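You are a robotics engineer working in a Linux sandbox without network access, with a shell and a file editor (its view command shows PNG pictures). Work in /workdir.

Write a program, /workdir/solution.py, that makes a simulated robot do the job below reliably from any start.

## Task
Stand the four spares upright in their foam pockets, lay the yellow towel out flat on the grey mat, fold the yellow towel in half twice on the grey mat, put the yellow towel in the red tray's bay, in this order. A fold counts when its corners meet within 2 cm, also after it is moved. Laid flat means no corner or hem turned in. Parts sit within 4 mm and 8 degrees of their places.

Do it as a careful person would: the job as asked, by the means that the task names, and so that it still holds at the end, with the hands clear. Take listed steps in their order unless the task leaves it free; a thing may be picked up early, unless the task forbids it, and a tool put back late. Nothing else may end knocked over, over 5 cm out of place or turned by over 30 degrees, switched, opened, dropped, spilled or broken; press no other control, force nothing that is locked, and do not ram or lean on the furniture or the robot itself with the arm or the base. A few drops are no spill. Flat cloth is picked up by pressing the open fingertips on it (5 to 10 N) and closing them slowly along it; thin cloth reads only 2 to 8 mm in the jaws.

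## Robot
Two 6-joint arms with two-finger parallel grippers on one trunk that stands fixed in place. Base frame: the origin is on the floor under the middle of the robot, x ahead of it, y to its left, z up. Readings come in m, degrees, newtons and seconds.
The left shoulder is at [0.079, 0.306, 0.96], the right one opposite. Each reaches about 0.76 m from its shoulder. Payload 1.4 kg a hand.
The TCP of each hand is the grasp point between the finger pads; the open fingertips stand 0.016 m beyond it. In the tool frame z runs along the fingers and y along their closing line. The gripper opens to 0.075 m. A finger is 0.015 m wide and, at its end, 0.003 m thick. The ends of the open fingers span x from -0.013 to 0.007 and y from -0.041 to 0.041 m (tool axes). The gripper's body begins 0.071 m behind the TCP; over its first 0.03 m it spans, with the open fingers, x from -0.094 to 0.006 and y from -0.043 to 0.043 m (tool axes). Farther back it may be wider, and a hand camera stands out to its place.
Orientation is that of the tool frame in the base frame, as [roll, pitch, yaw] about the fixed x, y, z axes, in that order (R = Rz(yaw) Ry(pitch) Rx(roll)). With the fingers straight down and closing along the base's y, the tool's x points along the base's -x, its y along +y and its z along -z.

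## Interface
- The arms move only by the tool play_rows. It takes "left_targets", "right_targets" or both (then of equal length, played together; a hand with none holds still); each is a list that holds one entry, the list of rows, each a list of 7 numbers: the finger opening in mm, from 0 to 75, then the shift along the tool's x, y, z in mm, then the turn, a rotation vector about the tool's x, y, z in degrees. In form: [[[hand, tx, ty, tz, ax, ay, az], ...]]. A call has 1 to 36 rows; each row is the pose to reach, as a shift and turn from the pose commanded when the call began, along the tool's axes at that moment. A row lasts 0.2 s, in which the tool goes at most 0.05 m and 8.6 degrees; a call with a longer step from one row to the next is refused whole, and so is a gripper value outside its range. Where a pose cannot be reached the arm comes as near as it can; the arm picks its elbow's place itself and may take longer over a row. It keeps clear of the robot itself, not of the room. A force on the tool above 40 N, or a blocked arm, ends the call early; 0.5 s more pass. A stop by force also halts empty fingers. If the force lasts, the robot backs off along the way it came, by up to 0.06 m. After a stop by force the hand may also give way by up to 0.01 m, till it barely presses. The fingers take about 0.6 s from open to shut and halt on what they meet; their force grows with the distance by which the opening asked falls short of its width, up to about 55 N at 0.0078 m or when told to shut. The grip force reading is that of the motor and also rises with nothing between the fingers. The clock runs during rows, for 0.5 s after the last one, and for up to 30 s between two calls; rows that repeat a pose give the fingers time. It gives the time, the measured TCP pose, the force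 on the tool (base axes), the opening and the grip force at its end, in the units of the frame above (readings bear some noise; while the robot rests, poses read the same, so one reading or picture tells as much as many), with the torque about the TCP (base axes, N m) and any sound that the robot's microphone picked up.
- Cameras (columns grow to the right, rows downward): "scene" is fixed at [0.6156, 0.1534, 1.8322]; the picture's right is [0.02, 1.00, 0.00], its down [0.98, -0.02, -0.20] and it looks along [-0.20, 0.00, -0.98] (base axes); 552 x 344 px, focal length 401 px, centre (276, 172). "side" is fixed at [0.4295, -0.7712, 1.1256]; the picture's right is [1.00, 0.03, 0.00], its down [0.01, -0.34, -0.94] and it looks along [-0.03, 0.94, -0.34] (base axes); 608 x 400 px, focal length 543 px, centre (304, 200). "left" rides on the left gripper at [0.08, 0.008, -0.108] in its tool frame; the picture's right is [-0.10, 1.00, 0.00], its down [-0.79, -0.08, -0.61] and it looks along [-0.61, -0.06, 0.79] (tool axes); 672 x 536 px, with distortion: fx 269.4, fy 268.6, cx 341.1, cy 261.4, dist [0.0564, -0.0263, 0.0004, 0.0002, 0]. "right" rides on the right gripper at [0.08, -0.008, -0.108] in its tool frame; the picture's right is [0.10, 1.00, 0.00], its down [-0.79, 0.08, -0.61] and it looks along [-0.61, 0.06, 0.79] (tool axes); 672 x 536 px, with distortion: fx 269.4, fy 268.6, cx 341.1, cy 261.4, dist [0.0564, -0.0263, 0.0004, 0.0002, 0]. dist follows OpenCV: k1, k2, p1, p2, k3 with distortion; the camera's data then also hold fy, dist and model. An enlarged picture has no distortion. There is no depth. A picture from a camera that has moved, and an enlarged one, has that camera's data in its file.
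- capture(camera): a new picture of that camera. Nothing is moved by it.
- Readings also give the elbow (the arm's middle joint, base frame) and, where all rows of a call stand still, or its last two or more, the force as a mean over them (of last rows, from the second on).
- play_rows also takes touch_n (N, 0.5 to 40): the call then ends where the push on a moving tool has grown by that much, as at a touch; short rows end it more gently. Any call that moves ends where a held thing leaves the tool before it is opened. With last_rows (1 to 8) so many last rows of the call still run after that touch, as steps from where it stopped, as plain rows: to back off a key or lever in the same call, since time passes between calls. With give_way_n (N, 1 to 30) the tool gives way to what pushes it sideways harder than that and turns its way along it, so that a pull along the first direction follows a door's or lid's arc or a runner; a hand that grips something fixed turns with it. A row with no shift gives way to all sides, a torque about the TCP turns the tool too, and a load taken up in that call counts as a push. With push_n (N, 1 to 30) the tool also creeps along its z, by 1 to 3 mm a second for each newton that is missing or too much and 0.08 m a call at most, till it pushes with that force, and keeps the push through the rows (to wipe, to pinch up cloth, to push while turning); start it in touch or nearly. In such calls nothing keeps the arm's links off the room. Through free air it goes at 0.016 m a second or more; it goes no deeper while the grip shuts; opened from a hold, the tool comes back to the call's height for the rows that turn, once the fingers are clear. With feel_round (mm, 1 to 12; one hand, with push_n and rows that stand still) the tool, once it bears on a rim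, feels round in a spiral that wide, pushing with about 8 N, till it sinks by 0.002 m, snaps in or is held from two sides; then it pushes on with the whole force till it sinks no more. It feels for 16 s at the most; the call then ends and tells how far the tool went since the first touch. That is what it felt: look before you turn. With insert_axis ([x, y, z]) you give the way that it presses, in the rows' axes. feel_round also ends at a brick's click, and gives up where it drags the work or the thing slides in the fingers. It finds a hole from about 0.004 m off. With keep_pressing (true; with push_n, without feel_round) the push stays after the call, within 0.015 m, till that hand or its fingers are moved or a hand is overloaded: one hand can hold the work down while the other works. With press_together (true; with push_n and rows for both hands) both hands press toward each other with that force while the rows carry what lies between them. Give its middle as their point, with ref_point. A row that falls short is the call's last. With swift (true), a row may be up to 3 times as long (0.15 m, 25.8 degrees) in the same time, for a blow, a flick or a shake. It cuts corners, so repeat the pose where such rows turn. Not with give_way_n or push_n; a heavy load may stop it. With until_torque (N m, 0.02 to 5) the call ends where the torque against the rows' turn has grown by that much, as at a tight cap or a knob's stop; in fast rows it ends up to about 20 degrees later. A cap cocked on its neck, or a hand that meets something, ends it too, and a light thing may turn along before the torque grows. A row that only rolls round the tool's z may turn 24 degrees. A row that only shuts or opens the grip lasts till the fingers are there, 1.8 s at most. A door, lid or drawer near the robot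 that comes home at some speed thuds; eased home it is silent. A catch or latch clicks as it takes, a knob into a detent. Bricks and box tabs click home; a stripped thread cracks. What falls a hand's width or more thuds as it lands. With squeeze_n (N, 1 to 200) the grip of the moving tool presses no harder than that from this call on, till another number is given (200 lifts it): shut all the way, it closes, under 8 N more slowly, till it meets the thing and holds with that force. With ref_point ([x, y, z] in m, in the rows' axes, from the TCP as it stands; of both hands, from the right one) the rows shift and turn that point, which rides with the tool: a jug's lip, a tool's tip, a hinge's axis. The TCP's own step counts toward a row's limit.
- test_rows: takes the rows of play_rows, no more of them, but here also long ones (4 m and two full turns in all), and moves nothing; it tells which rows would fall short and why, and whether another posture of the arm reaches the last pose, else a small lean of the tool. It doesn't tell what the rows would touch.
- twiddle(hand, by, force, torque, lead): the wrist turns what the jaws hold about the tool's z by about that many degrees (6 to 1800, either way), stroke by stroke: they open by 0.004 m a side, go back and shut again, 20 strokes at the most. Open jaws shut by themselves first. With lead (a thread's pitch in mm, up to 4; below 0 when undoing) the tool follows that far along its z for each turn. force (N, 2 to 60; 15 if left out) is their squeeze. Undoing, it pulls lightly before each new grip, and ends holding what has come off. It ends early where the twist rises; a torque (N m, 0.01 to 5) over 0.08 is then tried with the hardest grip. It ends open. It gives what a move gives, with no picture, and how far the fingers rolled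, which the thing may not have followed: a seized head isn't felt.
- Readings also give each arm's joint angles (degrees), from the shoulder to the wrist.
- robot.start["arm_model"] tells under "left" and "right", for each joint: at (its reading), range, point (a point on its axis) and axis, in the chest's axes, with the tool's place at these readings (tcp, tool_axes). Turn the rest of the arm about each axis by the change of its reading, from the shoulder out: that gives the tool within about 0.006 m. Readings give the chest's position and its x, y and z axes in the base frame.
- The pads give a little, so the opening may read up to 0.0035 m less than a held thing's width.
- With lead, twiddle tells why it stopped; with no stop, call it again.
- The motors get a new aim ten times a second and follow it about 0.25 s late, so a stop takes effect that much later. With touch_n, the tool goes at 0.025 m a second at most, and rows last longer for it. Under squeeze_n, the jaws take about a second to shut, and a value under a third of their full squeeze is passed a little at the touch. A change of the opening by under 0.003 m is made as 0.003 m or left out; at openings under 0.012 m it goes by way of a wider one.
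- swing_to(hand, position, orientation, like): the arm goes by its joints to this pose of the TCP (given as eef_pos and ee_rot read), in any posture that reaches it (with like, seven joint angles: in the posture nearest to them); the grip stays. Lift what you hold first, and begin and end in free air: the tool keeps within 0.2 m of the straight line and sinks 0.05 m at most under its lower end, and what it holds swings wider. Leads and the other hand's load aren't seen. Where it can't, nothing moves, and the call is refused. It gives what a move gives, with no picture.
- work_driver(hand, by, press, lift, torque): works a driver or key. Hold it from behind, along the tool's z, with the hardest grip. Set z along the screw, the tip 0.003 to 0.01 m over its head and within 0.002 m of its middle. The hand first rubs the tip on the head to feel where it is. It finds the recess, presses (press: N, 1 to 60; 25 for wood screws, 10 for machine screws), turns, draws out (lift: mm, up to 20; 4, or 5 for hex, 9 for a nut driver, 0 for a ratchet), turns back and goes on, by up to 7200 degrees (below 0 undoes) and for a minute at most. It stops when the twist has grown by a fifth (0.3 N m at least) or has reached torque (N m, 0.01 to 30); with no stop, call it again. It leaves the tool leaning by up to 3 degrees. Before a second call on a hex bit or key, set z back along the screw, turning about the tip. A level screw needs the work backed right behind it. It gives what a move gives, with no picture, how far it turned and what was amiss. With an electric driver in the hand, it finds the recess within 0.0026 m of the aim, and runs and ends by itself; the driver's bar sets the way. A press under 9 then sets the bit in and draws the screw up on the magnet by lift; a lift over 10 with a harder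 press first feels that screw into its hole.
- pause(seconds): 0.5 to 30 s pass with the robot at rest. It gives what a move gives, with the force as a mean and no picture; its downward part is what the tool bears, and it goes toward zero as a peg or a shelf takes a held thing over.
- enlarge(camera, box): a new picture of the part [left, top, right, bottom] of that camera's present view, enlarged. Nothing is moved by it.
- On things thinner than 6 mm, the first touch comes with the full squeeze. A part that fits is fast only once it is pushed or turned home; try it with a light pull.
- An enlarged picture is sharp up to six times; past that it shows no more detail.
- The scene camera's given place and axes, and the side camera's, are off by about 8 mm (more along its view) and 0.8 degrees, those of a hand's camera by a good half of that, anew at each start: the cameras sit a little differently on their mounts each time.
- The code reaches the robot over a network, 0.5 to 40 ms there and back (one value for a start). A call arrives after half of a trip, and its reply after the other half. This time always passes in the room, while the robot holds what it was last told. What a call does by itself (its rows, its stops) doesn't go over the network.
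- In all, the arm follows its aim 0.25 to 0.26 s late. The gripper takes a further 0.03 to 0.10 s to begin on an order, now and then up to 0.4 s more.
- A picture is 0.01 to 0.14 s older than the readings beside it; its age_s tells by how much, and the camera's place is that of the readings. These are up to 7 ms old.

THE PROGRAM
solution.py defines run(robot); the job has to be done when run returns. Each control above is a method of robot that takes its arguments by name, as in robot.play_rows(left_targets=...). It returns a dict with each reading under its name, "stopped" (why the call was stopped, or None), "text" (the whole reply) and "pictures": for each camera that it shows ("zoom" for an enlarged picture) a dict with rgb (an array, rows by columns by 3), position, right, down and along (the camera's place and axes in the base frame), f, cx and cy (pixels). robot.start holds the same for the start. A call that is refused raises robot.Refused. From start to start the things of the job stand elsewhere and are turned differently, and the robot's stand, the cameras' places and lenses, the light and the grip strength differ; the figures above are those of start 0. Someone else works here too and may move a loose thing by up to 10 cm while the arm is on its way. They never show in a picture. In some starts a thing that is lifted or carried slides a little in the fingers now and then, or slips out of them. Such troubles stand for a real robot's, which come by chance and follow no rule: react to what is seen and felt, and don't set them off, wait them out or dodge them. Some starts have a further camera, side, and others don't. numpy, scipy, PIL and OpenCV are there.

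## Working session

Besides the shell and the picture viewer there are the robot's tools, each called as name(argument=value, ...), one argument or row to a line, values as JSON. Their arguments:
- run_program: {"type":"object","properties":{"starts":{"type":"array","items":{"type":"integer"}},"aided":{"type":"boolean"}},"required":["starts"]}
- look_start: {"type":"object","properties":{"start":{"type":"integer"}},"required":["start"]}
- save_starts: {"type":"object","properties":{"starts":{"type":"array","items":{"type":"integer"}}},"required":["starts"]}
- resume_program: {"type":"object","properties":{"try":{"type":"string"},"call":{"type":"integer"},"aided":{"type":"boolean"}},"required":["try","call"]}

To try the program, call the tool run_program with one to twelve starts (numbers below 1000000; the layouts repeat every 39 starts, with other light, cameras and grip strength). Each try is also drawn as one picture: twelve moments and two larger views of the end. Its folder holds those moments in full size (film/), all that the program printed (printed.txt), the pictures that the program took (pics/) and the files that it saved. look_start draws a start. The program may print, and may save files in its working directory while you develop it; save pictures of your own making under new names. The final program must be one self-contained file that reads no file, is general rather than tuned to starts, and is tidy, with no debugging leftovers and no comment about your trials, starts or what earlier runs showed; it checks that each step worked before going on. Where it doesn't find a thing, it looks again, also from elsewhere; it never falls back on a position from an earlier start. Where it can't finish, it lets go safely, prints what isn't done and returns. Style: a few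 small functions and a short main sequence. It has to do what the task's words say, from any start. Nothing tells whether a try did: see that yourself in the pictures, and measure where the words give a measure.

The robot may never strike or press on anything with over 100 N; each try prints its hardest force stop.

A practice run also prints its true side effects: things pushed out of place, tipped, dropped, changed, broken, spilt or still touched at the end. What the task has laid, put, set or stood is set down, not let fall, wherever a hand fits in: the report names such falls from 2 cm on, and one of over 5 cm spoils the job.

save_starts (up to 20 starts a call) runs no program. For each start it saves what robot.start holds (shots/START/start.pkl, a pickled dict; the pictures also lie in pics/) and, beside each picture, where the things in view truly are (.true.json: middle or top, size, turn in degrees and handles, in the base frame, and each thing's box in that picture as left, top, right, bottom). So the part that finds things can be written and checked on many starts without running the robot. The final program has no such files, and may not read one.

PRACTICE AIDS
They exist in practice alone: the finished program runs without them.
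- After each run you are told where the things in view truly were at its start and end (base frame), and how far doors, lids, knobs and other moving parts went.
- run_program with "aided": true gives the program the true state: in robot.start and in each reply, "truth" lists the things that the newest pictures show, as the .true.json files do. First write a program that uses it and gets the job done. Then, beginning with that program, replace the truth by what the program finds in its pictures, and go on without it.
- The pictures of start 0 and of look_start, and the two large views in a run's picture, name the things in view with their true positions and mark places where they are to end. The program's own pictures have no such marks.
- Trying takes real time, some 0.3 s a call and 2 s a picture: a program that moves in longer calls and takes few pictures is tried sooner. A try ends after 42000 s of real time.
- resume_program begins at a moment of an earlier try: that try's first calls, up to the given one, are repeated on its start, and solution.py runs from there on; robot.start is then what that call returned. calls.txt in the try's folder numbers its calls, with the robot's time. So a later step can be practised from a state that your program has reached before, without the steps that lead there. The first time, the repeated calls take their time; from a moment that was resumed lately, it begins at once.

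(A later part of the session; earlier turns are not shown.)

```bash
cd /workdir; tail -8 src/b_sight.py; sed -n 1,122p src/c_arm.py; cat src/d_room.py
```

```text
            return shifted(self.eye, x[:6], self.eye[0]), rects

        def model(x):
            pose, rects = guess(x)
            return pose, self.edges(self.eye[0], rects)

        prior = spread([0.01 * camera] * 3, [0.014 * camera] * 3, [0.02, 0.02, 0.05] * 3)
        self.eye, (self.mat, self.tray, self.board) = guess(fit_edges(view, model, prior, (12, 8, 5, 3, 3))[0])


# ---------------------------------------------------------------- arms

JOINTS = [0, 1, 3, 4, 5, 6]
BACKLASH = np.radians([0.22, 0.0, 0.0, 0.2, 0.0, 0.47])
SLACK = np.radians([0.3, 1.32, 0.95, 0.8, 0.5, 0.5]) + BACKLASH  # how far a joint trails its command
STIFFNESS = np.array([80.0, 80.0, 80.0, 10.0, 10.0, 10.0])       # N m per radian
CAMERA = np.array([0.087, 0.0, -0.133])                          # in tool axes, from the fingertips


class Chain:
    """The kinematics of one arm, up to the middle between its fingertips."""

    def __init__(self, start, hand, error=np.zeros(12)):
        model, chest = start["arm_model"][hand], np.array(start["chest position"])
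        points, axes = np.array(model["point"])[JOINTS] + chest, np.array(model["axis"])[JOINTS]
        tool = Rotation.from_matrix(np.transpose(model["tool_axes"])).as_matrix()
        self.home = np.radians(model["at"])[JOINTS] - error[:6]
        self.range = np.radians(model["range"])[JOINTS].T
        self.safe = self.range + np.radians([[1, 1, 20, 1, 1, 1], [-1] * 6])
        self.easy = self.range + np.radians([[4, 4, 30, 4, 4, 4], [-4] * 6])
        self.tip = shifted((model["tcp"] + chest + FINGERTIP * tool[:, 2], tool), error[6:], points[0])
        self.points = np.array([shifted((p, tool), error[6:], points[0])[0] for p in points])
        self.axes = np.array([turn(error[9:]) @ unit(a) for a in axes])

    def links(self, q):
        """The fingertip pose at these joint angles, and the places and axes of the joints."""
        R, t, points, axes = np.eye(3), np.zeros(3), [], []
        for point, axis, angle in zip(self.points, self.axes, q - self.home):
            points.append(R @ point + t)
            axes.append(R @ axis)
            R = R @ turn(axis * angle)
            t = points[-1] - R @ point
        return compose((t, R), self.tip), np.array(points), axes

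    def pose(self, q):
        """The fingertip pose at these joint angles, and its Jacobian."""
        pose, points, axes = self.links(q)
        return pose, np.c_[np.cross(axes, pose[0] - points), axes].T

    def solve(self, goal, q=None, limits=None):
        """Joint angles that reach the goal's position and, as nearly as the arm can, its orientation."""
        low, high = self.easy if limits is None else limits
        q = np.clip(self.guess(goal) if q is None else q, low, high)
        for weights in np.repeat([[1.0, 0.02], [1.0, 0.007]], 3, axis=1):
            for _ in range(30):
                (p, R), J = self.pose(q)
                error = np.r_[weights * np.r_[goal[0] - p, angle_of(goal[1] @ R.T)], np.zeros(6)]
                slopes = np.r_[J * weights[:, None], 0.07 * weights[3] * np.eye(6)]
                step = lsq_linear(slopes, error, (low - q, high - q), "bvls").x
                q = q + step * min(1, 0.3 / (np.abs(step).max() + 1e-9))
                if np.abs(step).max() < 3e-4:
                    break
        return q

    def guess(self, goal):
        q = np.radians([0.0, 45, 80, 50, 90, 0])
        q[0] = bearing(goal[0] - self.points[0]) * self.axes[0, 2]
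        (_, R), J = self.pose(q)
        q[5] = angle_of(goal[1] @ R.T) @ J[3:, 5]
        return q


class Arm:
    """One arm: its readings, what it was last told, and what its camera has shown of its errors."""

    def __init__(self, start, hand):
        self.start, self.hand = start, hand
        self.stated = self.true = Chain(start, hand)
        self.base = self.stated.points[0]
        # Errors of the six joints, of the base's pose and of the camera's mount.
        self.error = np.zeros(18)
        self.doubt = spread([0.015] + [0.035] * 5, [0.015, 0.015, 0.004], [0.004, 0.004, 0.012],
                            [0.005] * 3, [0.006] * 3)
        self.play, self.strain, self.sag = np.zeros(6), np.zeros(6), np.radians([0, -0.22, -0.25, 0, 0, 0])
        self.read(start)
        self.command, self.aim, self.q_seen = self.reading, self.pose, self.q
        self.opening, self.grey, self.stuck, self.blocked = 0.075, None, False, []
        self.leftmost = 0.58  # how far the joints may go toward the wall, until the bench has been seen

    def read(self, reply):
        R = Rotation.from_euler("xyz", reply[self.hand + "_ee_rot"], degrees=True).as_matrix()
        self.reading = reply[self.hand + "_eef_pos"] + FINGERTIP * R[:, 2], R
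        self.angles = [float(angle) for angle in reply[self.hand + "_joint angles"]]
        self.q = self.stated.solve(self.reading, np.radians(self.angles)[JOINTS], self.stated.range) - self.play
        self.pose = self.true.pose(self.q)[0]
        self.width, self.squeeze = reply[self.hand + "_grip_width"], reply[self.hand + "_gripper_force"]
        self.force = np.array(reply[self.hand + "_force"])

    def off_the_wall(self, q):
        """These joint angles, or others that shift the hand far enough to keep its wrist and camera off the wall."""
        (p, R), points, _ = self.true.links(q)
        excess = max(points[:, 1].max(), (p + R @ CAMERA)[1] - 0.01) - self.leftmost
        return self.true.solve((p - excess * Y, R), q, self.true.safe) if excess > 0 else q

    def reaches(self, goal, slant=0.02):
        (p, R), _ = self.true.pose(self.off_the_wall(self.true.solve(goal)))
        return norm(p - goal[0]) < 0.002 and norm(angle_of(R @ goal[1].T)) < slant

    def commands(self, path, forces):
        """Poses to command so that the soft joints follow the path and press with these forces."""
        lag = self.stated.solve(self.command, self.q, self.stated.range) - self.q - self.strain - self.sag
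        lag = np.clip(lag, -1.6 * SLACK, 1.6 * SLACK)
        low, high, poses = np.minimum(-SLACK, lag), np.maximum(SLACK, lag), []
        for before, q, force in zip([self.q] + path, path, forces):
            lag = np.clip(lag + 12 * (q - before), low, high)
            self.strain = self.true.pose(q)[1][:3].T @ force / STIFFNESS
            told = np.clip(q + lag + self.strain + self.sag, *(self.stated.range + [[0.01], [-0.01]]))
            poses.append(self.stated.pose(told)[0])
        self.lag, self.play = lag, BACKLASH * np.clip(lag / SLACK, -1, 1)
        return poses

    def row(self, pose, opening):
        (p0, R0), (p, R) = self.command, pose
        shift = R0.T @ (p - p0 - FINGERTIP * (R - R0)[:, 2])
        return np.r_[opening * 1000, shift * 1000, np.degrees(angle_of(R0.T @ R))].tolist()

    def camera(self, picture):
        """The camera's believed pose, and how it depends on the errors."""
        (eye, axes), (p, R) = View.stated_pose(picture), self.reading
        mount = R.T @ (eye - p), R.T @ axes


# ---------------------------------------------------------------- room for the hands

@functools.cache
def hand_points(opening):
    """Points on the outside of a hand, in tool axes from the middle between its fingertips."""
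    points = list(CAMERA + 0.017 * np.r_[np.eye(3), -np.eye(3)])
    points += [[x, 0, -0.135] for x in (0.02, 0.045)]
    for up in (0.0, 0.008, 0.016, 0.026, 0.04, 0.056, 0.071):
        back, thick = np.interp(up, [0, 0.04, 0.058, 0.071], [0.009, 0.04, 0.06, 0.094]), 0.003 + 0.54 * up
        for x in np.linspace(0.007, -back, 2 + int(back / 0.012)):
            points += [[x, side * (opening / 2 + t), -up] for side in (-1, 1) for t in (0, thick / 2, thick)]
    points += [[x, y, -0.08] for x in (-0.094, -0.044, 0.006) for y in (-0.043, 0, 0.043)]
    points += [[-0.044 + 0.035 * a, 0.035 * b, -up] for a, b, _ in map(heading, range(6)) for up in (0.13, 0.19)]
    return np.array(points)


class Terrain:
    """A map of the heights on the bench."""

    STEP, MIDDLE, SIZE = 0.002, np.array([0.5, 0.1, TABLE]), (1.0, 1.6)

    def __init__(self, bench, spares):
        self.grid, self.table = level_grid(self.MIDDLE, self.SIZE, self.STEP), bench.table
        walled = np.abs(self.table.local(self.grid)[..., 1]) > TABLE_SIZE[1] / 2 + 0.01
        self.tops = np.where(walled, TABLE + 0.17, TABLE).astype(np.float32)
        for rect in (bench.board, bench.tray, bench.foam, bench.bay, Rect(DECK_TOP * Z, 0, DECK_SIZE)):
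            self.cover(rect.corners(), rect.centre[2])
        for spare in spares:
            self.cover(placed(bench.foam.pose, section(spare.size + 0.005) + spare.pocket * Y), POCKET_FLOOR)

    def cells(self, points):
        cells = np.rint((np.asarray(points)[..., :2] - self.grid[0, 0, :2]) / self.STEP).astype(np.int32)
        return np.clip(cells, 0, np.subtract(self.tops.shape, 1), dtype=np.int32)

    def cover(self, points, top):
        cv2.fillConvexPoly(self.tops, cv2.convexHull(self.cells(points)[:, ::-1].copy()), float(top))

    def heap_up(self, view, colour, height):
        """Adds the heaps of cloth of this colour that a view shows."""
        mask = (view.classes_at(view.project(self.grid + 0.015 * Z)) & colour > 0).astype(np.uint8)
        mask = cv2.morphologyEx(mask, cv2.MORPH_CLOSE, np.ones((5, 5)))
        depth = cv2.distanceTransform(cv2.morphologyEx(mask, cv2.MORPH_OPEN, np.ones((13, 13))), cv2.DIST_L2, 3)
        self.tops = np.maximum(self.tops, TABLE + np.minimum(height, np.sqrt(depth * self.STEP * 2.2 * height)))

    def including(self, spares):
        terrain = copy.copy(self)
        terrain.tops = self.tops.copy()
        for points in (placed(spare.pose, spare.hull) for spare in spares if spare.pose):
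            terrain.cover(points, points[:, 2].max())
        return terrain

    def at(self, points):
        cells = self.cells(points)
        return self.tops[cells[..., 0], cells[..., 1]]

    def gaps(self, points, margin=0.0):
        """How high points are above the highest ground within a margin."""
        shifts = margin * np.array([X, Y, -X, -Y]) if margin else [0.0]
        return points[..., 2] - np.max([self.at(points + shift) for shift in shifts], 0)

    def hides(self, points):
        return self.gaps(points, 0.006) < -0.004
```

```bash
cd /workdir; cat src/h_outline.py src/i_cloth.py
```

```text
# ---------------------------------------------------------------- the towel's outline

TOWEL_SIZE = (0.275, 0.37)
LAYER = 0.003


class Corner:
    """A point of the outline, the two edges that leave it, and how far it is from a crisp right angle."""

    def __init__(self, point, edges, flaw):
        self.point, self.edges, self.flaw = point, edges, flaw
        self.inward = unit(edges[0] + edges[1])


class Outline:
    """The outline of the towel in a view, as points every 2 mm, anticlockwise.

    Where an arm cuts it in pieces, it is that of the largest or of the one that is near a given point."""

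    def __init__(self, view, height=TABLE + LAYER, near=None):
        mask = cv2.morphologyEx((view.classes == YELLOW).astype(np.uint8), cv2.MORPH_OPEN, np.ones((3, 3)))
        mask = cv2.resize(cv2.GaussianBlur(mask * 255, (0, 0), 0.7), None, fx=3, fy=3)
        contours = cv2.findContours((mask > 128).astype(np.uint8), cv2.RETR_EXTERNAL, cv2.CHAIN_APPROX_NONE)[0]
        if not contours:
            raise Trouble("the towel is not in view")
        largest = max(map(cv2.contourArea, contours))
        pixels = min(((c[:, 0] - 1) / 3 for c in contours if cv2.contourArea(c) >= (1 if near is None else 0.1) * largest),
                     key=lambda piece: near is None or norm(piece.mean(0) - view.project(near)))
        ring = ndimage.gaussian_filter1d(view.on_level(pixels, height), 2, axis=0, mode="wrap")
        area = np.cross(ring, np.roll(ring, -1, 0))[:, 2].sum() / 2
        ring, self.area = ring[::int(np.sign(area))], abs(area)
        way = np.r_[0, np.cumsum(np.linalg.norm(np.diff(ring, axis=0), axis=1))]
        self.points = np.transpose([np.interp(np.arange(0, way[-1], 0.002), way, c) for c in ring.T])
        self.view, self.centre = view, self.points.mean(0)

    def corners(self):
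        """The outline's jutting points, the crispest first."""
        def edge(sign):
            near, middle, far = (np.roll(self.points, -sign * k, 0) for k in (3, 11, 20))
            along = (far - near) / np.linalg.norm(far - near, axis=1, keepdims=True).clip(1e-6)
            return along, sum(np.abs(np.cross(along, p - near)[:, 2]) for p in (middle, self.points))

        (ahead, bend_ahead), (behind, bend_behind) = edge(1), edge(-1)
        angle = np.arctan2(np.cross(ahead, behind)[:, 2], (ahead * behind).sum(1)) % (2 * np.pi)
        flaw = np.abs(angle - np.pi / 2) / 0.3 + (bend_ahead + bend_behind) / 0.006
        best = (flaw == ndimage.minimum_filter1d(flaw, 21, mode="wrap")) & (angle < 2.6)
        found = [Corner(self.points[i], (ahead[i], behind[i]), flaw[i]) for i in np.flatnonzero(best)]
        return sorted(found, key=lambda corner: corner.flaw)

    def bulk(self, point):
        """How much of the ground round a point the towel covers."""
        near = level_grid(point, (0.2, 0.2), 0.005)
        near = near[np.linalg.norm(near - point, axis=2) < 0.1]
        return np.mean(self.view.classes_at(self.view.project(near)) == YELLOW)

    def tip(self, outward):
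        return self.points[(self.points @ outward).argmax()]

    def nearest(self, point):
        return self.points[np.linalg.norm(self.points - point, axis=1).argmin()]

    def box(self):
        """The smallest rectangle round the outline, with its first axis nearest to x."""
        centre, size, degrees = cv2.minAreaRect(self.points[:, :2].astype(np.float32) * 1000)
        quarters = round(degrees / 90)
        size = np.roll(size, quarters) / 1000
        return Rect([*np.divide(centre, 1000), self.centre[2]], np.radians(degrees - 90 * quarters), size)

    def exposure(self, corner, edge):
        """How much of the hem that leaves a corner along this edge can be followed in the picture, from 0 to 1."""
        along, aside = np.arange(0.02, 0.2, 0.002), np.arange(-22, 23) * 0.001
        grid = corner.point + along[:, None, None] * edge + aside[None, :, None] * np.cross(Z, edge)
        tone = self.view.sample(self.view.tone, self.view.project(grid))
        shade = ndimage.gaussian_filter(tone[..., 2] + 0.3 * tone[..., 1], (2.5, 0.5))
        line, step = np.abs(shade - ndimage.median_filter(shade, (1, 13))), np.abs(np.gradient(shade, axis=1))
        total = -300 * np.abs(aside)
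        for i, evidence in enumerate(np.minimum(np.maximum(line, 2 * step) / 0.07, 1)):
            total = evidence + (np.maximum(total, ndimage.maximum_filter1d(total, 3) - 0.3) if i % 2 else total)
        return total.max() / len(along)


def bright_edges(shade):
    """For each cell, how clearly the shade rises across some line that runs from it along the second axis."""
    rise = ndimage.maximum_filter1d(np.gradient(shade, axis=0), 3, axis=0).clip(0, 0.05) / 0.05
    return np.max([np.mean([np.roll(rise, (-round(slope * k), -k), (0, 1)) for k in range(2, 30)], 0)
                   for slope in np.linspace(-0.3, 0.3, 13)], 0)


def stacked_corners(view, corner, a, b, layers):
    """The layers' corners that show near a corner of a folded towel, from which its edges run along a and b.

    These are the steps of the outline, and the innermost wedge that is brighter than what lies under it."""
    steps = np.arange(-20, 85) * 0.001
    grid = corner + (2 * layers * LAYER + 0.002) * Z + steps[:, None, None] * a + steps[None, :, None] * b
    yellow = cv2.GaussianBlur(view.rgb @ np.float32([1, 1, -1]), (0, 0), 1).clip(10)
    shade = ndimage.gaussian_filter(np.log(view.sample(yellow, view.project(grid))), 0.6)
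    clear = np.minimum(bright_edges(shade), bright_edges(shade.T).T)[:72, :72]
    wedges = grid[:72, :72][(clear >= min(0.7, 0.9 * clear.max())) & (clear == ndimage.maximum_filter(clear, 5))]
    outline = Outline(view, corner[2] + 2 * LAYER)
    return [max(wedges, key=lambda point: point @ (a + b)) - 0.0015 * (a + b)] + [
        outline.tip(-a * share - b * (1 - share)) for share in (0.3, 0.5, 0.7)]


# ---------------------------------------------------------------- taking cloth

INSET = 0.014           # how far from a corner its hem is pinched
PRESS, PUSH = 7.0, 3.0  # newtons, down on the cloth and along it


def leaning(R, toward, lean):
    """A hand that is turned so that its fingers point this much more toward a level direction."""
    return turn(np.cross(toward, Z) * lean) @ R


class Pinch:
    """A way to take a hem: one finger on the mat outside it, the other pressing on the cloth, tab beyond it.

    The hand's camera is to point to the side of camera if it can. In a steady pinch the hand follows the
    closing, so that the pressing finger keeps its place; on several layers it also leans over as it closes,
    so that the other finger stays on the mat and gets under them all. With a shove, the pressing finger
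    first draws the hem that far inward, to make room for the other."""

    def __init__(self, rig, hand, hem, inward, camera=None, layers=1, tab=0.024, steady=False, shove=0.0, cost=0.0):
        arm, gap = rig.arm[hand], 0.007 if steady else 0.011
        self.hand, self.layers, self.tab, self.steady, self.shove, self.cost = hand, layers, tab, steady, shove, np.inf
        self.inward, self.thickness = unit(at_height(inward, 0)), layers * LAYER + 0.001 * (layers > 1)
        self.hem = at_height(hem + shove * self.inward, rig.terrain.at(hem + 0.01 * self.inward))
        self.scoop = 0.44 * (layers > 1)
        camera, ways = arm.base - self.hem if camera is None else camera, []
        for closing in (self.inward, -self.inward):
            wrong_side = hand_down(closing)[:, 0] @ camera < 0
            for pitch, lean in itertools.product(np.arange(-5, 6) * 0.14, (0, 0.1, 0.2, -0.1)[:4 - (layers > 1)]):
                price = cost + abs(pitch) + 3 * abs(lean) + wrong_side
                ways.append((price, closing, pitch, lean + np.arctan2(self.thickness, tab + gap)))
        for price, self.closing, self.pitch, self.lean in sorted(ways, key=first):
            self.opening = (tab + gap) / np.cos(self.lean)
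            (p, R), body = self.pose(), hand_points(round(self.opening, 3))
            room = min(rig.terrain.gaps(placed(pose, body), 0.005).min() for pose in ((p, R), self.landing()))
            if room > -0.006 and arm.reaches((p, R)) and arm.reaches((p + 0.02 * (self.inward + Z), R), 0.06):
                self.cost = price
                break

    def pose(self, width=1.0):
        """The hand's pose when the fingers have closed to this width."""
        width = np.clip(width, max(0.006, self.thickness), self.opening) if self.steady else self.opening
        lean = max(self.lean, min(np.arcsin(self.thickness / width), self.scoop))
        drop = np.sin(lean) * width / 2
        up = max(drop, self.thickness - drop) + abs(np.sin(self.pitch)) * 0.008
        return (self.hem + self.inward * (self.tab - np.cos(lean) * width / 2) + up * Z,
                leaning(hand_down(self.closing, self.pitch), self.inward, lean))

    def landing(self):
        """The pose in which the hand comes down; for a shove, that is on the pressing finger alone."""
        change = -self.shove * np.r_[self.inward, 25 * np.cross(self.inward, Z)]
        return shifted(self.pose(), change, self.hem + self.tab * self.inward + self.thickness * Z)

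    def check(self, view):
        """Makes sure by the hand's view that the towel is still there; a steady pinch takes its hem from it."""
        steps = np.arange(-0.025, 0.025, 0.0005)
        line = self.hem + LAYER * Z + np.outer(steps - self.shove, self.inward)
        yellow = view.classes_at(view.project(line)) == YELLOW
        note("   hem", round(steps[yellow.argmax()] * 1000, 1), yellow.mean().round(2))  #dbg
        if not yellow.any() or self.steady and yellow.all():
            raise Trouble("the towel is not where it was seen")
        if self.steady and abs(steps[yellow.argmax()]) < 0.012:
            self.hem = self.hem + steps[yellow.argmax()] * self.inward


def hem_pinch(rig, hand, corner, edge, **options):
    """The pinch of one of a corner's edges, close to the corner."""
    inward = corner.inward - edge * (corner.inward @ edge)
    return Pinch(rig, hand, corner.point + INSET * edge, inward, **options)


def corner_pinch(rig, hand, corner):
    """The easiest way for this hand to take the corner."""
    ways = [Pinch(rig, hand, corner.point, corner.inward, tab=0.03)]
    if ways[0].cost > 0.3:
        ways += [hem_pinch(rig, hand, corner, edge, cost=0.15) for edge in corner.edges]
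    return min(ways, key=lambda pinch: pinch.cost)


def holds_cloth(arm, layers=1):
    """Whether the fingers are shut on that many layers, which give by 0.02 mm for each newton."""
    return arm.opening == 0 and arm.width + 2e-5 * arm.squeeze > {1: 0.002, 2: 0.00415, 4: 0.0081}[layers]


def check_hold(rig, hands):
    if not all(holds_cloth(rig.arm[hand]) for hand in hands):
        raise Trouble("the towel is not in the fingers")


def shove_hem(rig, pinch):
    """Draws the hem inward with the pressing finger, and sets the other one down outside it."""
    rig.move({pinch.hand: pinch.landing()}, forces={pinch.hand: -0.5 * PRESS * Z})
    rig.move({pinch.hand: pinch.pose()}, step=0.003, forces={pinch.hand: PUSH * pinch.inward - 0.5 * PRESS * Z})
    pinch.hem = pinch.hem + pinch.inward * (pinch.inward @ (rig.arm[pinch.hand].pose[0] - pinch.pose()[0]))
    rig.look(pinch.hand); glance(rig, "shoved")  #dbg


def close_on_cloth(rig, pinches):
    """Presses the open fingers down and closes them slowly, with a push for the finger that rubs on the mat."""
    steps = int((max(pinch.opening for pinch in pinches) - 0.014) / 0.004) + 1
    press = np.r_[0.5, 0.85, 0.9, 0.9, np.linspace(0.9, 1.1, steps + 4)] * PRESS
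    push = np.r_[0, 0, 0, 0, [PUSH] * (steps + 4)]
    paths, openings, forces = {}, {}, {}
    for pinch in pinches:
        arm = rig.arm[pinch.hand]
        lower = min(0, (arm.pose[0] - pinch.pose()[0])[2]) - 0.0015
        widths = np.r_[[pinch.opening] * 4, np.linspace(pinch.opening, 0.014, steps + 1), 0, 0, 0]
        paths[pinch.hand] = [arm.true.solve(raised(pinch.pose(w), lower), arm.q, arm.true.safe) for w in widths]
        openings[pinch.hand] = widths
        forces[pinch.hand] = np.outer(push * (pinch.layers > 1), pinch.inward) - np.outer(press, Z)
    rig.play(paths, openings, forces)
    rig.grip(list(paths), 0.0, squeeze_n=200)


def undo(rig, *pinches):
    """Opens pinches the way they were closed, so that the cloth lies down where it is, and lifts the hands."""
    rig.move({pinch.hand: raised(pinch.pose(0), 0.005) for pinch in pinches}, step=0.012)
    glance(rig, "placed")  #dbg
    paths, openings = {}, {}
    for pinch in pinches:
        arm, openings[pinch.hand] = rig.arm[pinch.hand], np.linspace(0.014, pinch.opening + 0.004, 8)
        paths[pinch.hand] = [arm.true.solve(raised(pinch.pose(width), 0.005), arm.q, arm.true.safe)
                             for width in openings[pinch.hand]]
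    rig.play(paths, openings)
    rig.lift(list(paths), 0.055, step=0.02)


def reach_for(rig, pinches):
    """Brings the open fingers down on the hems, and makes sure that nothing holds them up on the way."""
    def above(height):
        return {pinch.hand: raised(pinch.landing(), height) for pinch in pinches}

    for pinch in pinches:
        rig.arm[pinch.hand].opening = pinch.opening
        note("pinch", pinch.hand, rel(rig, pinch.hem), pinch.inward, round(pinch.cost, 2), pinch.steady, pinch.tab, "pitch", round(np.degrees(pinch.pitch)), "lean", round(np.degrees(pinch.lean)))  #dbg
    rig.travel(above(0.06), squeeze_n=200)
    for pinch in pinches:
        pinch.check(rig.look(pinch.hand))
    for height, step, tolerance in ((0.016, 0.02, 0.012), (0.0, 0.007, 0.018)):
        rig.move(above(height), step)
        if height:
            rig.settle(above(height), 0.006)
        if any(norm(rig.arm[hand].pose[0] - goal[0]) > tolerance for hand, goal in above(height).items()):
            rig.lift(list(above(0)), 0.04)
            raise Trouble("the hand did not get to the towel's hem")


def take(rig, *pinches):
    """Carries out pinches and lifts the cloth a little."""
    if any(pinch.cost == np.inf for pinch in pinches):
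        raise Trouble("the towel's hem cannot be reached")
    reach_for(rig, pinches)
    try:
        if pinches[0].shove:
            shove_hem(rig, pinches[0])
        close_on_cloth(rig, pinches)
        if pinches[0].steady: glance(rig, "closed")  #dbg
        lifted = {p.hand: (rig.arm[p.hand].pose[0] + 0.03 * Z + 0.012 * p.inward, p.pose(0)[1]) for p in pinches}
        rig.move(lifted, step=0.015)
        note("   held", [(rig.arm[p.hand].width, rig.arm[p.hand].squeeze) for p in pinches])  #dbg
        if not all(holds_cloth(rig.arm[pinch.hand], pinch.layers) for pinch in pinches):
            raise Trouble("the pinch missed the towel or one of its layers")
    except Trouble:
        undo(rig, *pinches)
        raise


def carry(rig, ways, step=0.03):
    rig.move(ways, step)
    check_hold(rig, ways)


def let_go(rig, outward):
    """Opens the hands by and by as they go up and outward, so that the ends that they held lie down."""
    rig.grip(list(outward), max(rig.arm[hand].width for hand in outward) + 0.013)
    ways, away = {}, ((0.004, 0.007), (0.008, 0.016), (0.016, 0.035), (0.016, 0.06))
    for hand, direction in outward.items():
        p, R = rig.arm[hand].pose[0], rig.arm[hand].aim[1]
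        back = unit(Z + max(0.0, direction @ R[:, 2] / R[2, 2]) * direction)
        ways[hand] = [(p + out * direction + up * back, R) for out, up in away]
    rig.move({hand: way[0] for hand, way in ways.items()}, step=0.015)
    rig.move({hand: way[1:] for hand, way in ways.items()}, step=0.015, opening=0.03)


def put_down(rig):
    """Lowers whatever part of the towel is still held onto the middle of the mat, and lets go."""
    holding = [hand for hand in HANDS if holds_cloth(rig.arm[hand])]
    for hand in holding[:1]:
        rig.grip([OTHER[hand]], 0.03)
        rig.park([OTHER[hand]])
        (p, R), middle = rig.arm[hand].pose, work_centre(rig) - 0.03 * X
        rig.move({hand: [(at_height(p, max(p[2], TABLE + 0.3)), R), (middle - 0.08 * SIDE[hand] * Y + 0.42 * Z, R),
                         (middle + 0.12 * SIDE[hand] * Y + 0.025 * Z, R)]})
        rig.missed.append(at_height(rig.arm[hand].pose[0] + 0.01 * SIDE[hand] * Y, TABLE))
        let_go(rig, {hand: SIDE[hand] * Y})


def work_centre(rig):
    """Where the towel is to lie: on the mat, near the robot, clear of the tray and, if there is room, of the board."""
    bench = rig.bench
    near, right = max(0.30, bench.mat.corners()[:, 0].min() + 0.02), bench.tray.corners()[:, 1].max()
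    room = bench.board.corners()[:, 1].min() - 0.012 - TOWEL_SIZE[1] - right
    gap = np.clip(room, 0.027, 0.055) if room > 0.01 else 0.045
    return np.array([near + TOWEL_SIZE[0] / 2, right + gap + TOWEL_SIZE[1] / 2, TABLE])


def see_towel(rig, free=HANDS, near=None):
    """Parks the free hands and finds the towel's outline, in a view that holds all of it."""
    rig.park(free)
    view = rig.overview(work_centre(rig) - 0.03 * X, 0.27)
    outline = Outline(view, near=near) if np.mean(view.classes == YELLOW) > 0.01 else None
    if not outline or not view.holds(view.project(outline.points), 3).all():
        outline = Outline(rig.overview(Outline(rig.overview(work_centre(rig), 0.55)).box().centre, 0.27), near=near)
    report(rig, outline)  #dbg
    return outline
```

```bash
cd /workdir; cat src/j_towel.py src/k_folds.py src/l_main.py
```

```text
# ---------------------------------------------------------------- spreading the towel

DIAGONAL = norm(TOWEL_SIZE)
APART = 0.26  # the least distance at which the hands work together


def try_pinches(rig, corner, *pinches):
    rig.missed.append(corner.point)
    take(rig, *pinches)
    rig.missed.clear()


def loose_corners(box):
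    """Where the folds of this program leave the towel's corners, as signs along the axes of its box."""
    return [(1, 1), (1, -1)] if box.size.max() > 0.3 else [(np.sign(box.size[1] - box.size[0]), 1)]


def take_any_corner(rig, outline):
    """Takes the crisp, loose corner that juts out most and has been missed least; returns the hand."""
    box = outline.box()
    folded = 0.86 * np.prod(box.size) < outline.area < 0.65 * np.prod(TOWEL_SIZE)

    def rank(corner):
        closed = folded and tuple(np.sign(box.local(corner.point)[:2])) not in loose_corners(box)
        return misses(rig, corner.point), closed, corner.flaw + 20 * outline.bulk(corner.point)

    for corner in sorted(outline.corners()[:8], key=rank):
        pinch = min((corner_pinch(rig, hand, corner) for hand in HANDS), key=lambda way: way.cost)
        if pinch.cost < np.inf:
            try_pinches(rig, corner, pinch)
            return pinch.hand
    raise Trouble("no corner of the towel can be reached")


def take_second_corner(rig, holder, choose, outline=None, near=None):
    """While one hand holds the towel, the other takes the corner that choose finds; tells whether it did."""
    for _ in range(2):
        corner = choose(outline or see_towel(rig, [OTHER[holder]], near))
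        if not corner or norm((corner.point - rig.arm[holder].pose[0])[:2]) < APART:
            break
        try:
            take(rig, corner_pinch(rig, OTHER[holder], corner))
            return True
        except Trouble as trouble:
            note("TROUBLE", trouble)  #dbg
            check_hold(rig, [holder])
            outline = None
    note("TROUBLE no second corner")  #dbg
    return False


def take_lowest_corner(rig, holder):
    """Hangs the towel from one hand, trails its lowest corner on the mat, and takes that with the other."""
    arm, way = rig.arm[holder], unit({"left": [0.15, 0.31, 0], "right": [0.22, -0.26, 0]}[holder])
    start = work_centre(rig) - 0.09 * X - 0.14 * SIDE[holder] * Y
    start[1] += SIDE[holder] * max(0.0, norm((start - arm.base)[:2]) - 0.62) * 1.2
    R = hand_down(way * SIDE[holder])

    def lowest(outline):
        return min(outline.corners(), key=lambda corner: corner.point @ way + 0.015 * min(corner.flaw, 4))

    rig.park([OTHER[holder]])
    for length in (DIAGONAL, 0.37):
        rise = [(at_height(arm.pose[0], max(arm.pose[0][2], TABLE + 0.15)), arm.aim[1]),
                (at_height(work_centre(rig), TABLE + 0.35), R), (start + (length + 0.015) * Z, R)]
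        carry(rig, {holder: rise}, step=0.04)
        trail = ((0.08, 0.04), (0.2, 0.13), (0.36, 0.31))
        carry(rig, {holder: [(start + ahead * way + (length - down) * Z, R) for ahead, down in trail]})
        outline = see_towel(rig, [], start)
        note("trail", round(length, 2), round((arm.pose[0] - lowest(outline).point) @ way, 3), round(lowest(outline).flaw, 1))  #dbg
        if (arm.pose[0] - lowest(outline).point) @ way > APART:
            break
    return take_second_corner(rig, holder, lowest, outline, start)


def long_hem(outline, end):
    """The corner whose long hem runs to this end of the towel's diagonal, with that hem's exposure."""
    found = []
    for corner in outline.corners():
        line = at_height(end - corner.point, 0)
        edge = max(corner.edges, key=lambda e: e @ line)
        if corner.flaw < 3.5 and 0.26 < norm(line) < 0.41 and edge @ unit(line) > 0.86 and line[0] > 0.07:
            found.append((outline.exposure(corner, edge), corner))
    note("hems", end, [(round(float(s), 2), c.point[:2].round(3).tolist()) for s, c in found])  #dbg
    return max(found, key=first, default=(0.7, None))


def take_upper_flap(rig, line):
    """Lays down the towel that hangs by its diagonal, and changes one grip for the corner of the upper flap.

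    Returns the hand that kept its grip, and whether the other has the corner."""
    line.lay(0.2, 0.055, lean=0.35)
    outline = see_towel(rig, [])
    holder = max(HANDS, key=lambda hand: long_hem(outline, rig.arm[hand].pose[0])[0])
    rig.grip([OTHER[holder]], 0.03)
    return holder, take_second_corner(rig, holder, lambda seen: long_hem(seen, rig.arm[holder].pose[0])[1])


def take_long_side(rig, outline):
    """Takes both ends of a long side if the towel lies nearly open; tells whether it did."""
    corners, pairs = outline.corners() if outline.area > 0.65 * np.prod(TOWEL_SIZE) else [], []
    for a, b in itertools.permutations(corners, 2):
        line = a.point - b.point
        if line[1] > 0.15 and -0.07 < norm(line) - TOWEL_SIZE[1] < 0.02 and misses(rig, a.point) < 2:
            along = {"left": max(a.edges, key=lambda e: -e @ line), "right": max(b.edges, key=lambda e: e @ line)}
            if min(-along["left"] @ unit(line), along["right"] @ unit(line)) > 0.88:
                pinches = [hem_pinch(rig, hand, corner, along[hand], camera=-along[hand])
                           for hand, corner in zip(HANDS, (a, b))]
                pairs.append((a.flaw + b.flaw + 3 * sum(pinch.cost for pinch in pinches), a, pinches))
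    cost, corner, pinches = min(pairs, key=first, default=(np.inf, None, None))
    if cost < 12:
        try_pinches(rig, corner, *pinches)
    return cost < 12


class Line:
    """The towel hanging from both hands, pulled taut between them."""

    def __init__(self, rig):
        self.rig, self.centre = rig, work_centre(rig) - TOWEL_SIZE[0] / 2 * X
        line = rig.arm["left"].pose[0] - rig.arm["right"].pose[0]
        square = turn(Z * (np.pi / 2 - bearing(line)))
        closings = {hand: unit(at_height(square @ rig.arm[hand].aim[1][:, 1], 0)) for hand in HANDS}
        self.turns = {hand: hand_down(c[0] * X if abs(c[0]) > 0.42 else c) for hand, c in closings.items()}
        self.span, top = max(0.22, norm(line) - 0.02), TOWEL_SIZE[0] + 0.02
        rising = {hand: (at_height(arm.pose[0], max(arm.pose[0][2], TABLE + 0.12)), arm.aim[1])
                  for hand, arm in rig.arm.items()}
        carry(rig, {hand: [rising[hand], self.pose(hand, -0.02, top)] for hand in HANDS})
        while self.span < DIAGONAL and self.gap() > self.span - 0.011:
            self.span += 0.022
            carry(rig, {hand: self.pose(hand, -0.02, top) for hand in HANDS})
        note("stretch", round(self.span, 3), round(self.gap(), 3), [np.degrees(bearing(R[:, 1])).round() for R in self.turns.values()])  #dbg
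        self.span = self.gap() - 0.003

    def gap(self):
        return norm(self.rig.arm["left"].pose[0] - self.rig.arm["right"].pose[0])

    def pose(self, hand, ahead, height, lean=0.0):
        place = self.centre + [ahead, SIDE[hand] * self.span / 2, height]
        return place, turn(-SIDE[hand] * lean * X) @ self.turns[hand]

    def lay(self, depth, end_height, lean=0.0):
        """Draws the hands away from the robot and down, so that cloth of this depth settles behind them."""
        way = [(-0.05, depth + 0.02), (0.01, depth - 0.015), (0.55 * depth, 0.48 * depth),
               (depth - 0.02, 0.022 + end_height, lean), (depth, end_height, lean)]
        carry(self.rig, {hand: [self.pose(hand, *point) for point in way] for hand in HANDS})


def find_long_side(rig, outline):
    """Takes the towel and changes grips until the hands hold a long side; returns its line."""
    chosen = take_long_side(rig, outline)
    holder, failures = "left" if chosen else take_any_corner(rig, outline), 0
    for _ in range(6):
        line = (chosen or take_lowest_corner(rig, holder)) and Line(rig)
        if line and line.span > 0.374:
            holder, chosen = take_upper_flap(rig, line)
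            line = chosen and Line(rig)
        if line and (0.285 if chosen else 0.325) < line.span <= 0.374:
            return line
        chosen, failures = False, failures + (not line)
        if failures == 2:
            break
        if line:
            rig.grip([holder], 0.03)
            holder = OTHER[holder]
    raise Trouble("no long side of the towel was found")


def spread_towel(rig, outline):
    """Hangs the towel up by a long side and lays it out on the mat."""
    find_long_side(rig, outline).lay(TOWEL_SIZE[0] - 0.02, 0.008)
    let_go(rig, {hand: X for hand in HANDS})


def lies_flat(rig, outline):
    """Whether the towel shows as its full rectangle, with four crisp corners and square to the robot."""
    box, corners = outline.box(), outline.corners()[:4]
    missing = max(min(norm(corner.point - point) for corner in corners) for point in box.corners())
    note("flat?", box.size, round(np.degrees(box.yaw), 1), round(outline.area / np.prod(TOWEL_SIZE), 3), round(missing, 4), [round(float(c.flaw), 1) for c in corners], rig.bench.mat.outside(outline.points).max().round(4), box.centre - work_centre(rig))  #dbg
    return (outline.area > 0.98 * np.prod(TOWEL_SIZE) and missing < 0.014 and corners[-1].flaw < 1.7
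            and abs(box.yaw) < 0.14 and np.abs(box.size - TOWEL_SIZE - 0.006).max() < 0.014)


# ---------------------------------------------------------------- folding and stowing

# A fold's way: its length, its points as shares of that along and up, and the hand's last lean and height.
FIRST_FOLD = 0.235, ((0.2, 0.5), (0.5, 0.48), (0.78, 0.3), (0.93, 0.15)), 0.5, 0.011
SECOND_FOLD = 0.33, ((0.2, 0.3), (0.5, 0.5), (0.75, 0.38), (0.93, 0.14)), 0.95, 0.019
STRIP, BUNDLE = (0.141, 0.381), (0.144, 0.194)


def lay_over(rig, goals, across, fold):
    """Carries the held cloth across in an arch and lets go of it at the goals.

    The fingers come to point back along the cloth, so that its hem is not bent up."""
    ways, ends, (reach, points, lean, height) = {}, {}, fold
    for hand, (b, R) in goals.items():
        a = b - max(reach, (b - rig.arm[hand].pose[0]) @ across) * across
        arch = [(a + (b - a) * along + reach * up * Z, leaning(R, -across, lean * min(1, 1.4 * along)))
                for along, up in points]
        ways[hand] = [pose for pose in arch if (pose[0] - rig.arm[hand].pose[0]) @ across > 0]
        ends[hand] = b + height * Z, leaning(R, -across, lean)
    carry(rig, ways, step=0.025)
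    glance(rig, "arched")  #dbg
    for hand in goals:
        rig.look(hand)
    carry(rig, ends, step=0.01)
    rig.settle(ends, 0.004)
    glance(rig, "placed"); note("   lean", [np.degrees(np.arcsin(-rig.arm[h].pose[1][:, 2] @ across)).round() for h in ends])  #dbg
    let_go(rig, {hand: across for hand in ends})
    glance(rig, "let go")  #dbg


def fold_away(rig, outline):
    """Lifts the near long side, draws the towel toward the robot, and lays that side on the far one."""
    ahead, left, _ = outline.box().axes.T
    near = {hand: outline.tip(SIDE[hand] * left - ahead) for hand in HANDS}
    pinches = [Pinch(rig, hand, outline.nearest(near[hand] - INSET * SIDE[hand] * left), ahead, SIDE[hand] * left,
                     tab=tab, steady=True) for hand, tab in zip(HANDS, (0.0195, 0.0155))]
    take(rig, *pinches)
    span = norm(rig.arm["left"].pose[0] - rig.arm["right"].pose[0])
    drawn = np.array([max(0.24, rig.bench.mat.corners()[:, 0].min() - 0.045), work_centre(rig)[1], TABLE + 0.14])
    turns = {pinch.hand: hand_down(X * np.sign(pinch.closing[0])) for pinch in pinches}
    carry(rig, {hand: [(drawn + [out, SIDE[hand] * span / 2, 0], turns[hand]) for out in (0.07, 0)] for hand in HANDS},
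          step=0.025)
    outline, goals = Outline(rig.overview(work_centre(rig) - 0.08 * X, 0.24)), {}
    glance(rig, "drawn")  #dbg
    ends = {hand: outline.tip(SIDE[hand] * Y + 1.5 * X) for hand in HANDS}
    if abs(norm(ends["left"] - ends["right"]) - TOWEL_SIZE[1] - 0.006) > 0.02:
        raise Trouble("the towel's far corners are not in view")
    left = unit(ends["left"] - ends["right"])
    ahead, middle = np.cross(left, Z), at_height((ends["left"] + ends["right"]) / 2, TABLE)
    for hand, short in zip(HANDS, (-0.004, 0.0115)):
        goal = middle + (SIDE[hand] * (span / 2 + 0.002) + 0.005) * left - short * ahead
        goals[hand] = goal, turn(Z * bearing(ahead)) @ turns[hand]
        note("FOLD", hand, "start", rel(rig, near[hand]), "end", rel(rig, ends[hand]), "b", rel(rig, goal), "w", rig.arm[hand].width)  #dbg
    lay_over(rig, goals, ahead, FIRST_FOLD)
    return list(ends.values())


def fold_across(rig, outline):
    """Folds the right end of the strip onto the left one; a little short, as carrying draws the upper layers on."""
    ahead, left, _ = outline.box().axes.T
    start, end = (outline.nearest(outline.tip(ahead + side * left) - 0.062 * ahead) for side in (-1, 1))
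    ways = (Pinch(rig, "left", start, left, layers=2, tab=0.03, steady=True, shove=shove) for shove in (0, 0.016))
    pinch = min(ways, key=lambda way: way.cost + 40 * way.shove)
    take(rig, pinch)
    goal = at_height(end, TABLE) - 0.02 * left + 0.004 * ahead
    note("FOLD left start", rel(rig, start), "end", rel(rig, end), "b", rel(rig, goal), "w", rig.arm["left"].width, "shove", pinch.shove)  #dbg
    lay_over(rig, {"left": (goal, hand_down(pinch.closing))}, left, SECOND_FOLD)
    return [outline.tip(ahead + left)]


def turn_bundle(rig, outline):
    """Presses on the folded towel and slides it round, so that the right hand reaches its loose corners."""
    box, bench = outline.box(), rig.bench
    goal = Rect([max(0.27, bench.mat.corners()[:, 0].min() + 0.015) + BUNDLE[1] / 2,
                 bench.tray.corners()[:, 1].max() + 0.04 + BUNDLE[0] / 2, TABLE], bench.bay.yaw + np.pi / 2, BUNDLE)
    diagonal = unit([*box.size, 0])
    hold = np.r_[box.size / 2, 4 * LAYER] - 0.0615 * diagonal, hand_down(diagonal)
    way = [compose((at_height(box.centre + (goal.centre - box.centre) * shift, TABLE - 0.002),
                    turn(Z * (box.yaw + (goal.yaw - box.yaw) * twist))), hold)
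           for shift, twist in ((0, 0), (0.25, 0), (0.5, 0.4), (0.75, 0.8), (1, 1))]
    rig.travel({"left": raised(way[0], 0.045)}, opening=0.075)
    rig.move({"left": way[0]}, step=0.012)
    rig.move({"left": way[1:]}, step=0.018, forces={"left": -4 * Z})
    rig.lift(["left"], 0.05, step=0.02)


def stow(rig, outline):
    """Takes the folded towel by its four loose corners, hangs it over the bay and lays it in."""
    box, bay = outline.box(), rig.bench.bay
    ahead, left, _ = box.axes.T
    hem = outline.nearest(outline.tip(left - ahead) - 0.028 * left)
    pinch = Pinch(rig, "right", hem, ahead, -left, layers=4, tab=0.04, steady=True)
    take(rig, pinch)
    length = at_height(box.point(box.size[0] / 2, 0) - pinch.pose(0)[0], 0)

    def arc(*points):
        p, R = pinch.pose(0)
        return {"right": [(p + along * length + up * norm(length) * Z, R) for along, up in points]}

    carry(rig, arc((0.2, 0.36), (0.45, 0.8), (0.55, 1.38)), step=0.025)
    spin = turn(Z * (bay.yaw - box.yaw))
    pinch.hem = bay.point(0.008, 0) + spin @ at_height(pinch.hem - box.centre, 0)
    pinch.inward, pinch.closing, length = spin @ pinch.inward, spin @ pinch.closing, spin @ length
    carry(rig, arc((0.95, 1.38)), step=0.025)
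    carry(rig, arc((0.95, 1.05), (0.85, 0.88), (0.5, 0.58), (0.1, 0.24), (0, 0.12)), step=0.02)
    pinch.scoop = 0.78
    undo(rig, pinch)
    glance(rig, "left")  #dbg


# ---------------------------------------------------------------- the job

def misfit(rig, box, signs, layers, covered):
    """How far apart the layers' corners lie at a corner of the towel's box, the covered ones included."""
    corner, (a, b) = box.point(*box.size * signs / 2), -box.axes.T[:2] * np.reshape(signs, (2, 1))
    corner[2] = BAY_FLOOR if rig.bench.bay.outside(corner) < 0 else TABLE
    points = stacked_corners(rig.overview(corner + 0.03 * (a + b), 0.08), corner, a, b, layers)
    seen = max(norm((p - q)[:2]) for p in points for q in points)  #dbg
    points += [point for point in covered if norm(point - corner) < 0.08]
    measured(rig, corner, layers, seen, points)  #dbg
    return max(norm((p - q)[:2]) for p in points for q in points)


def is_folded(rig, outline, size, covered, tolerance):
    """Whether the towel shows as a full rectangle of this size, whose loose corners meet."""
    box = outline.box()
    excess = np.sort(box.size) - size
    note("folded?", (excess * 1000).round(1), round(outline.area / np.prod(box.size), 3))  #dbg
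    if excess.min() < -0.012 or excess.max() > tolerance or outline.area < 0.86 * np.prod(box.size):
        return False
    loose = loose_corners(box)
    return all(misfit(rig, box, signs, 4 // len(loose), covered) < tolerance for signs in loose)


def next_step(rig, outline, steps, covered):
    """The step that the towel needs as it lies after these steps, or None if it is done."""
    last, tolerance = steps[-1], 0.016 + 0.001 * steps.count(fold_away)
    if rig.bench.bay.outside(outline.points).max() < 0.004 and last is stow:
        return None if is_folded(rig, outline, BUNDLE, covered, tolerance + 0.003) else spread_towel
    if rig.bench.mat.outside(outline.points).max() < 0.003:
        if last in (fold_across, turn_bundle, stow) and is_folded(rig, outline, BUNDLE, covered, tolerance):
            return stow if outline.box().size[0] > outline.box().size[1] else turn_bundle
        if last in (fold_away, fold_across) and is_folded(rig, outline, STRIP, covered, tolerance):
            return fold_across
        if lies_flat(rig, outline):
            return fold_away
    return spread_towel


def map_for_cloth(rig):
    wide = rig.overview(rig.bench.mat.centre, 0.5)
    rig.bench.follow(wide)
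    rig.terrain = Terrain(rig.bench, rig.spares).including(rig.spares)
    rig.terrain.heap_up(wide, NAVY, 0.14)


def put_towel_away(rig):
    """Spreads, folds and stows the towel, and starts over where a look shows that a step has failed."""
    steps, covered = [None], []
    for _ in range(30):
        try:
            put_down(rig)
            outline = see_towel(rig)
            map_for_cloth(rig)
            step, covered = next_step(rig, outline, steps, covered), []
            inspect(rig, steps[-1], outline)  #dbg
            if step is None:
                return True
            steps.append(spread_towel if steps[-3:] == [step] * 3 else step)
            if steps[-1] is spread_towel and rig.t > PATIENCE:
                break
            note("STEP", steps[-1].__name__, rig.t)  #dbg
            covered = steps[-1](rig, outline) or []
        except Trouble as trouble:
            print("Trying again:", trouble)
            note("TROUBLE", rig.t, trouble)  #dbg
    return False


def clear_hands(rig):
    """Sets down what is still held, opens the hands and takes them aside."""
    with contextlib.suppress(Trouble):
        put_down(rig)
    with contextlib.suppress(Trouble):
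        rig.grip(HANDS, 0.04)
        rig.park()


def run(robot):
    rig, spares_stand, towel_stowed = Rig(robot), False, False
    try:
        rig.get_bearings()
        spares_stand = stand_spares(rig)
        towel_stowed = spares_stand and put_towel_away(rig)
        note("RESULT", spares_stand, towel_stowed, rig.t)  #dbg
        spares_stand = spares_stand and stand_spares(rig)
    except Trouble as trouble:
        print("Giving up:", trouble)
    finally:
        clear_hands(rig)
    if not spares_stand:
        print("Not done: not all four spares stand in their pockets.")
    if not towel_stowed:
        print("Not done: the towel does not lie folded in the bay.")
```

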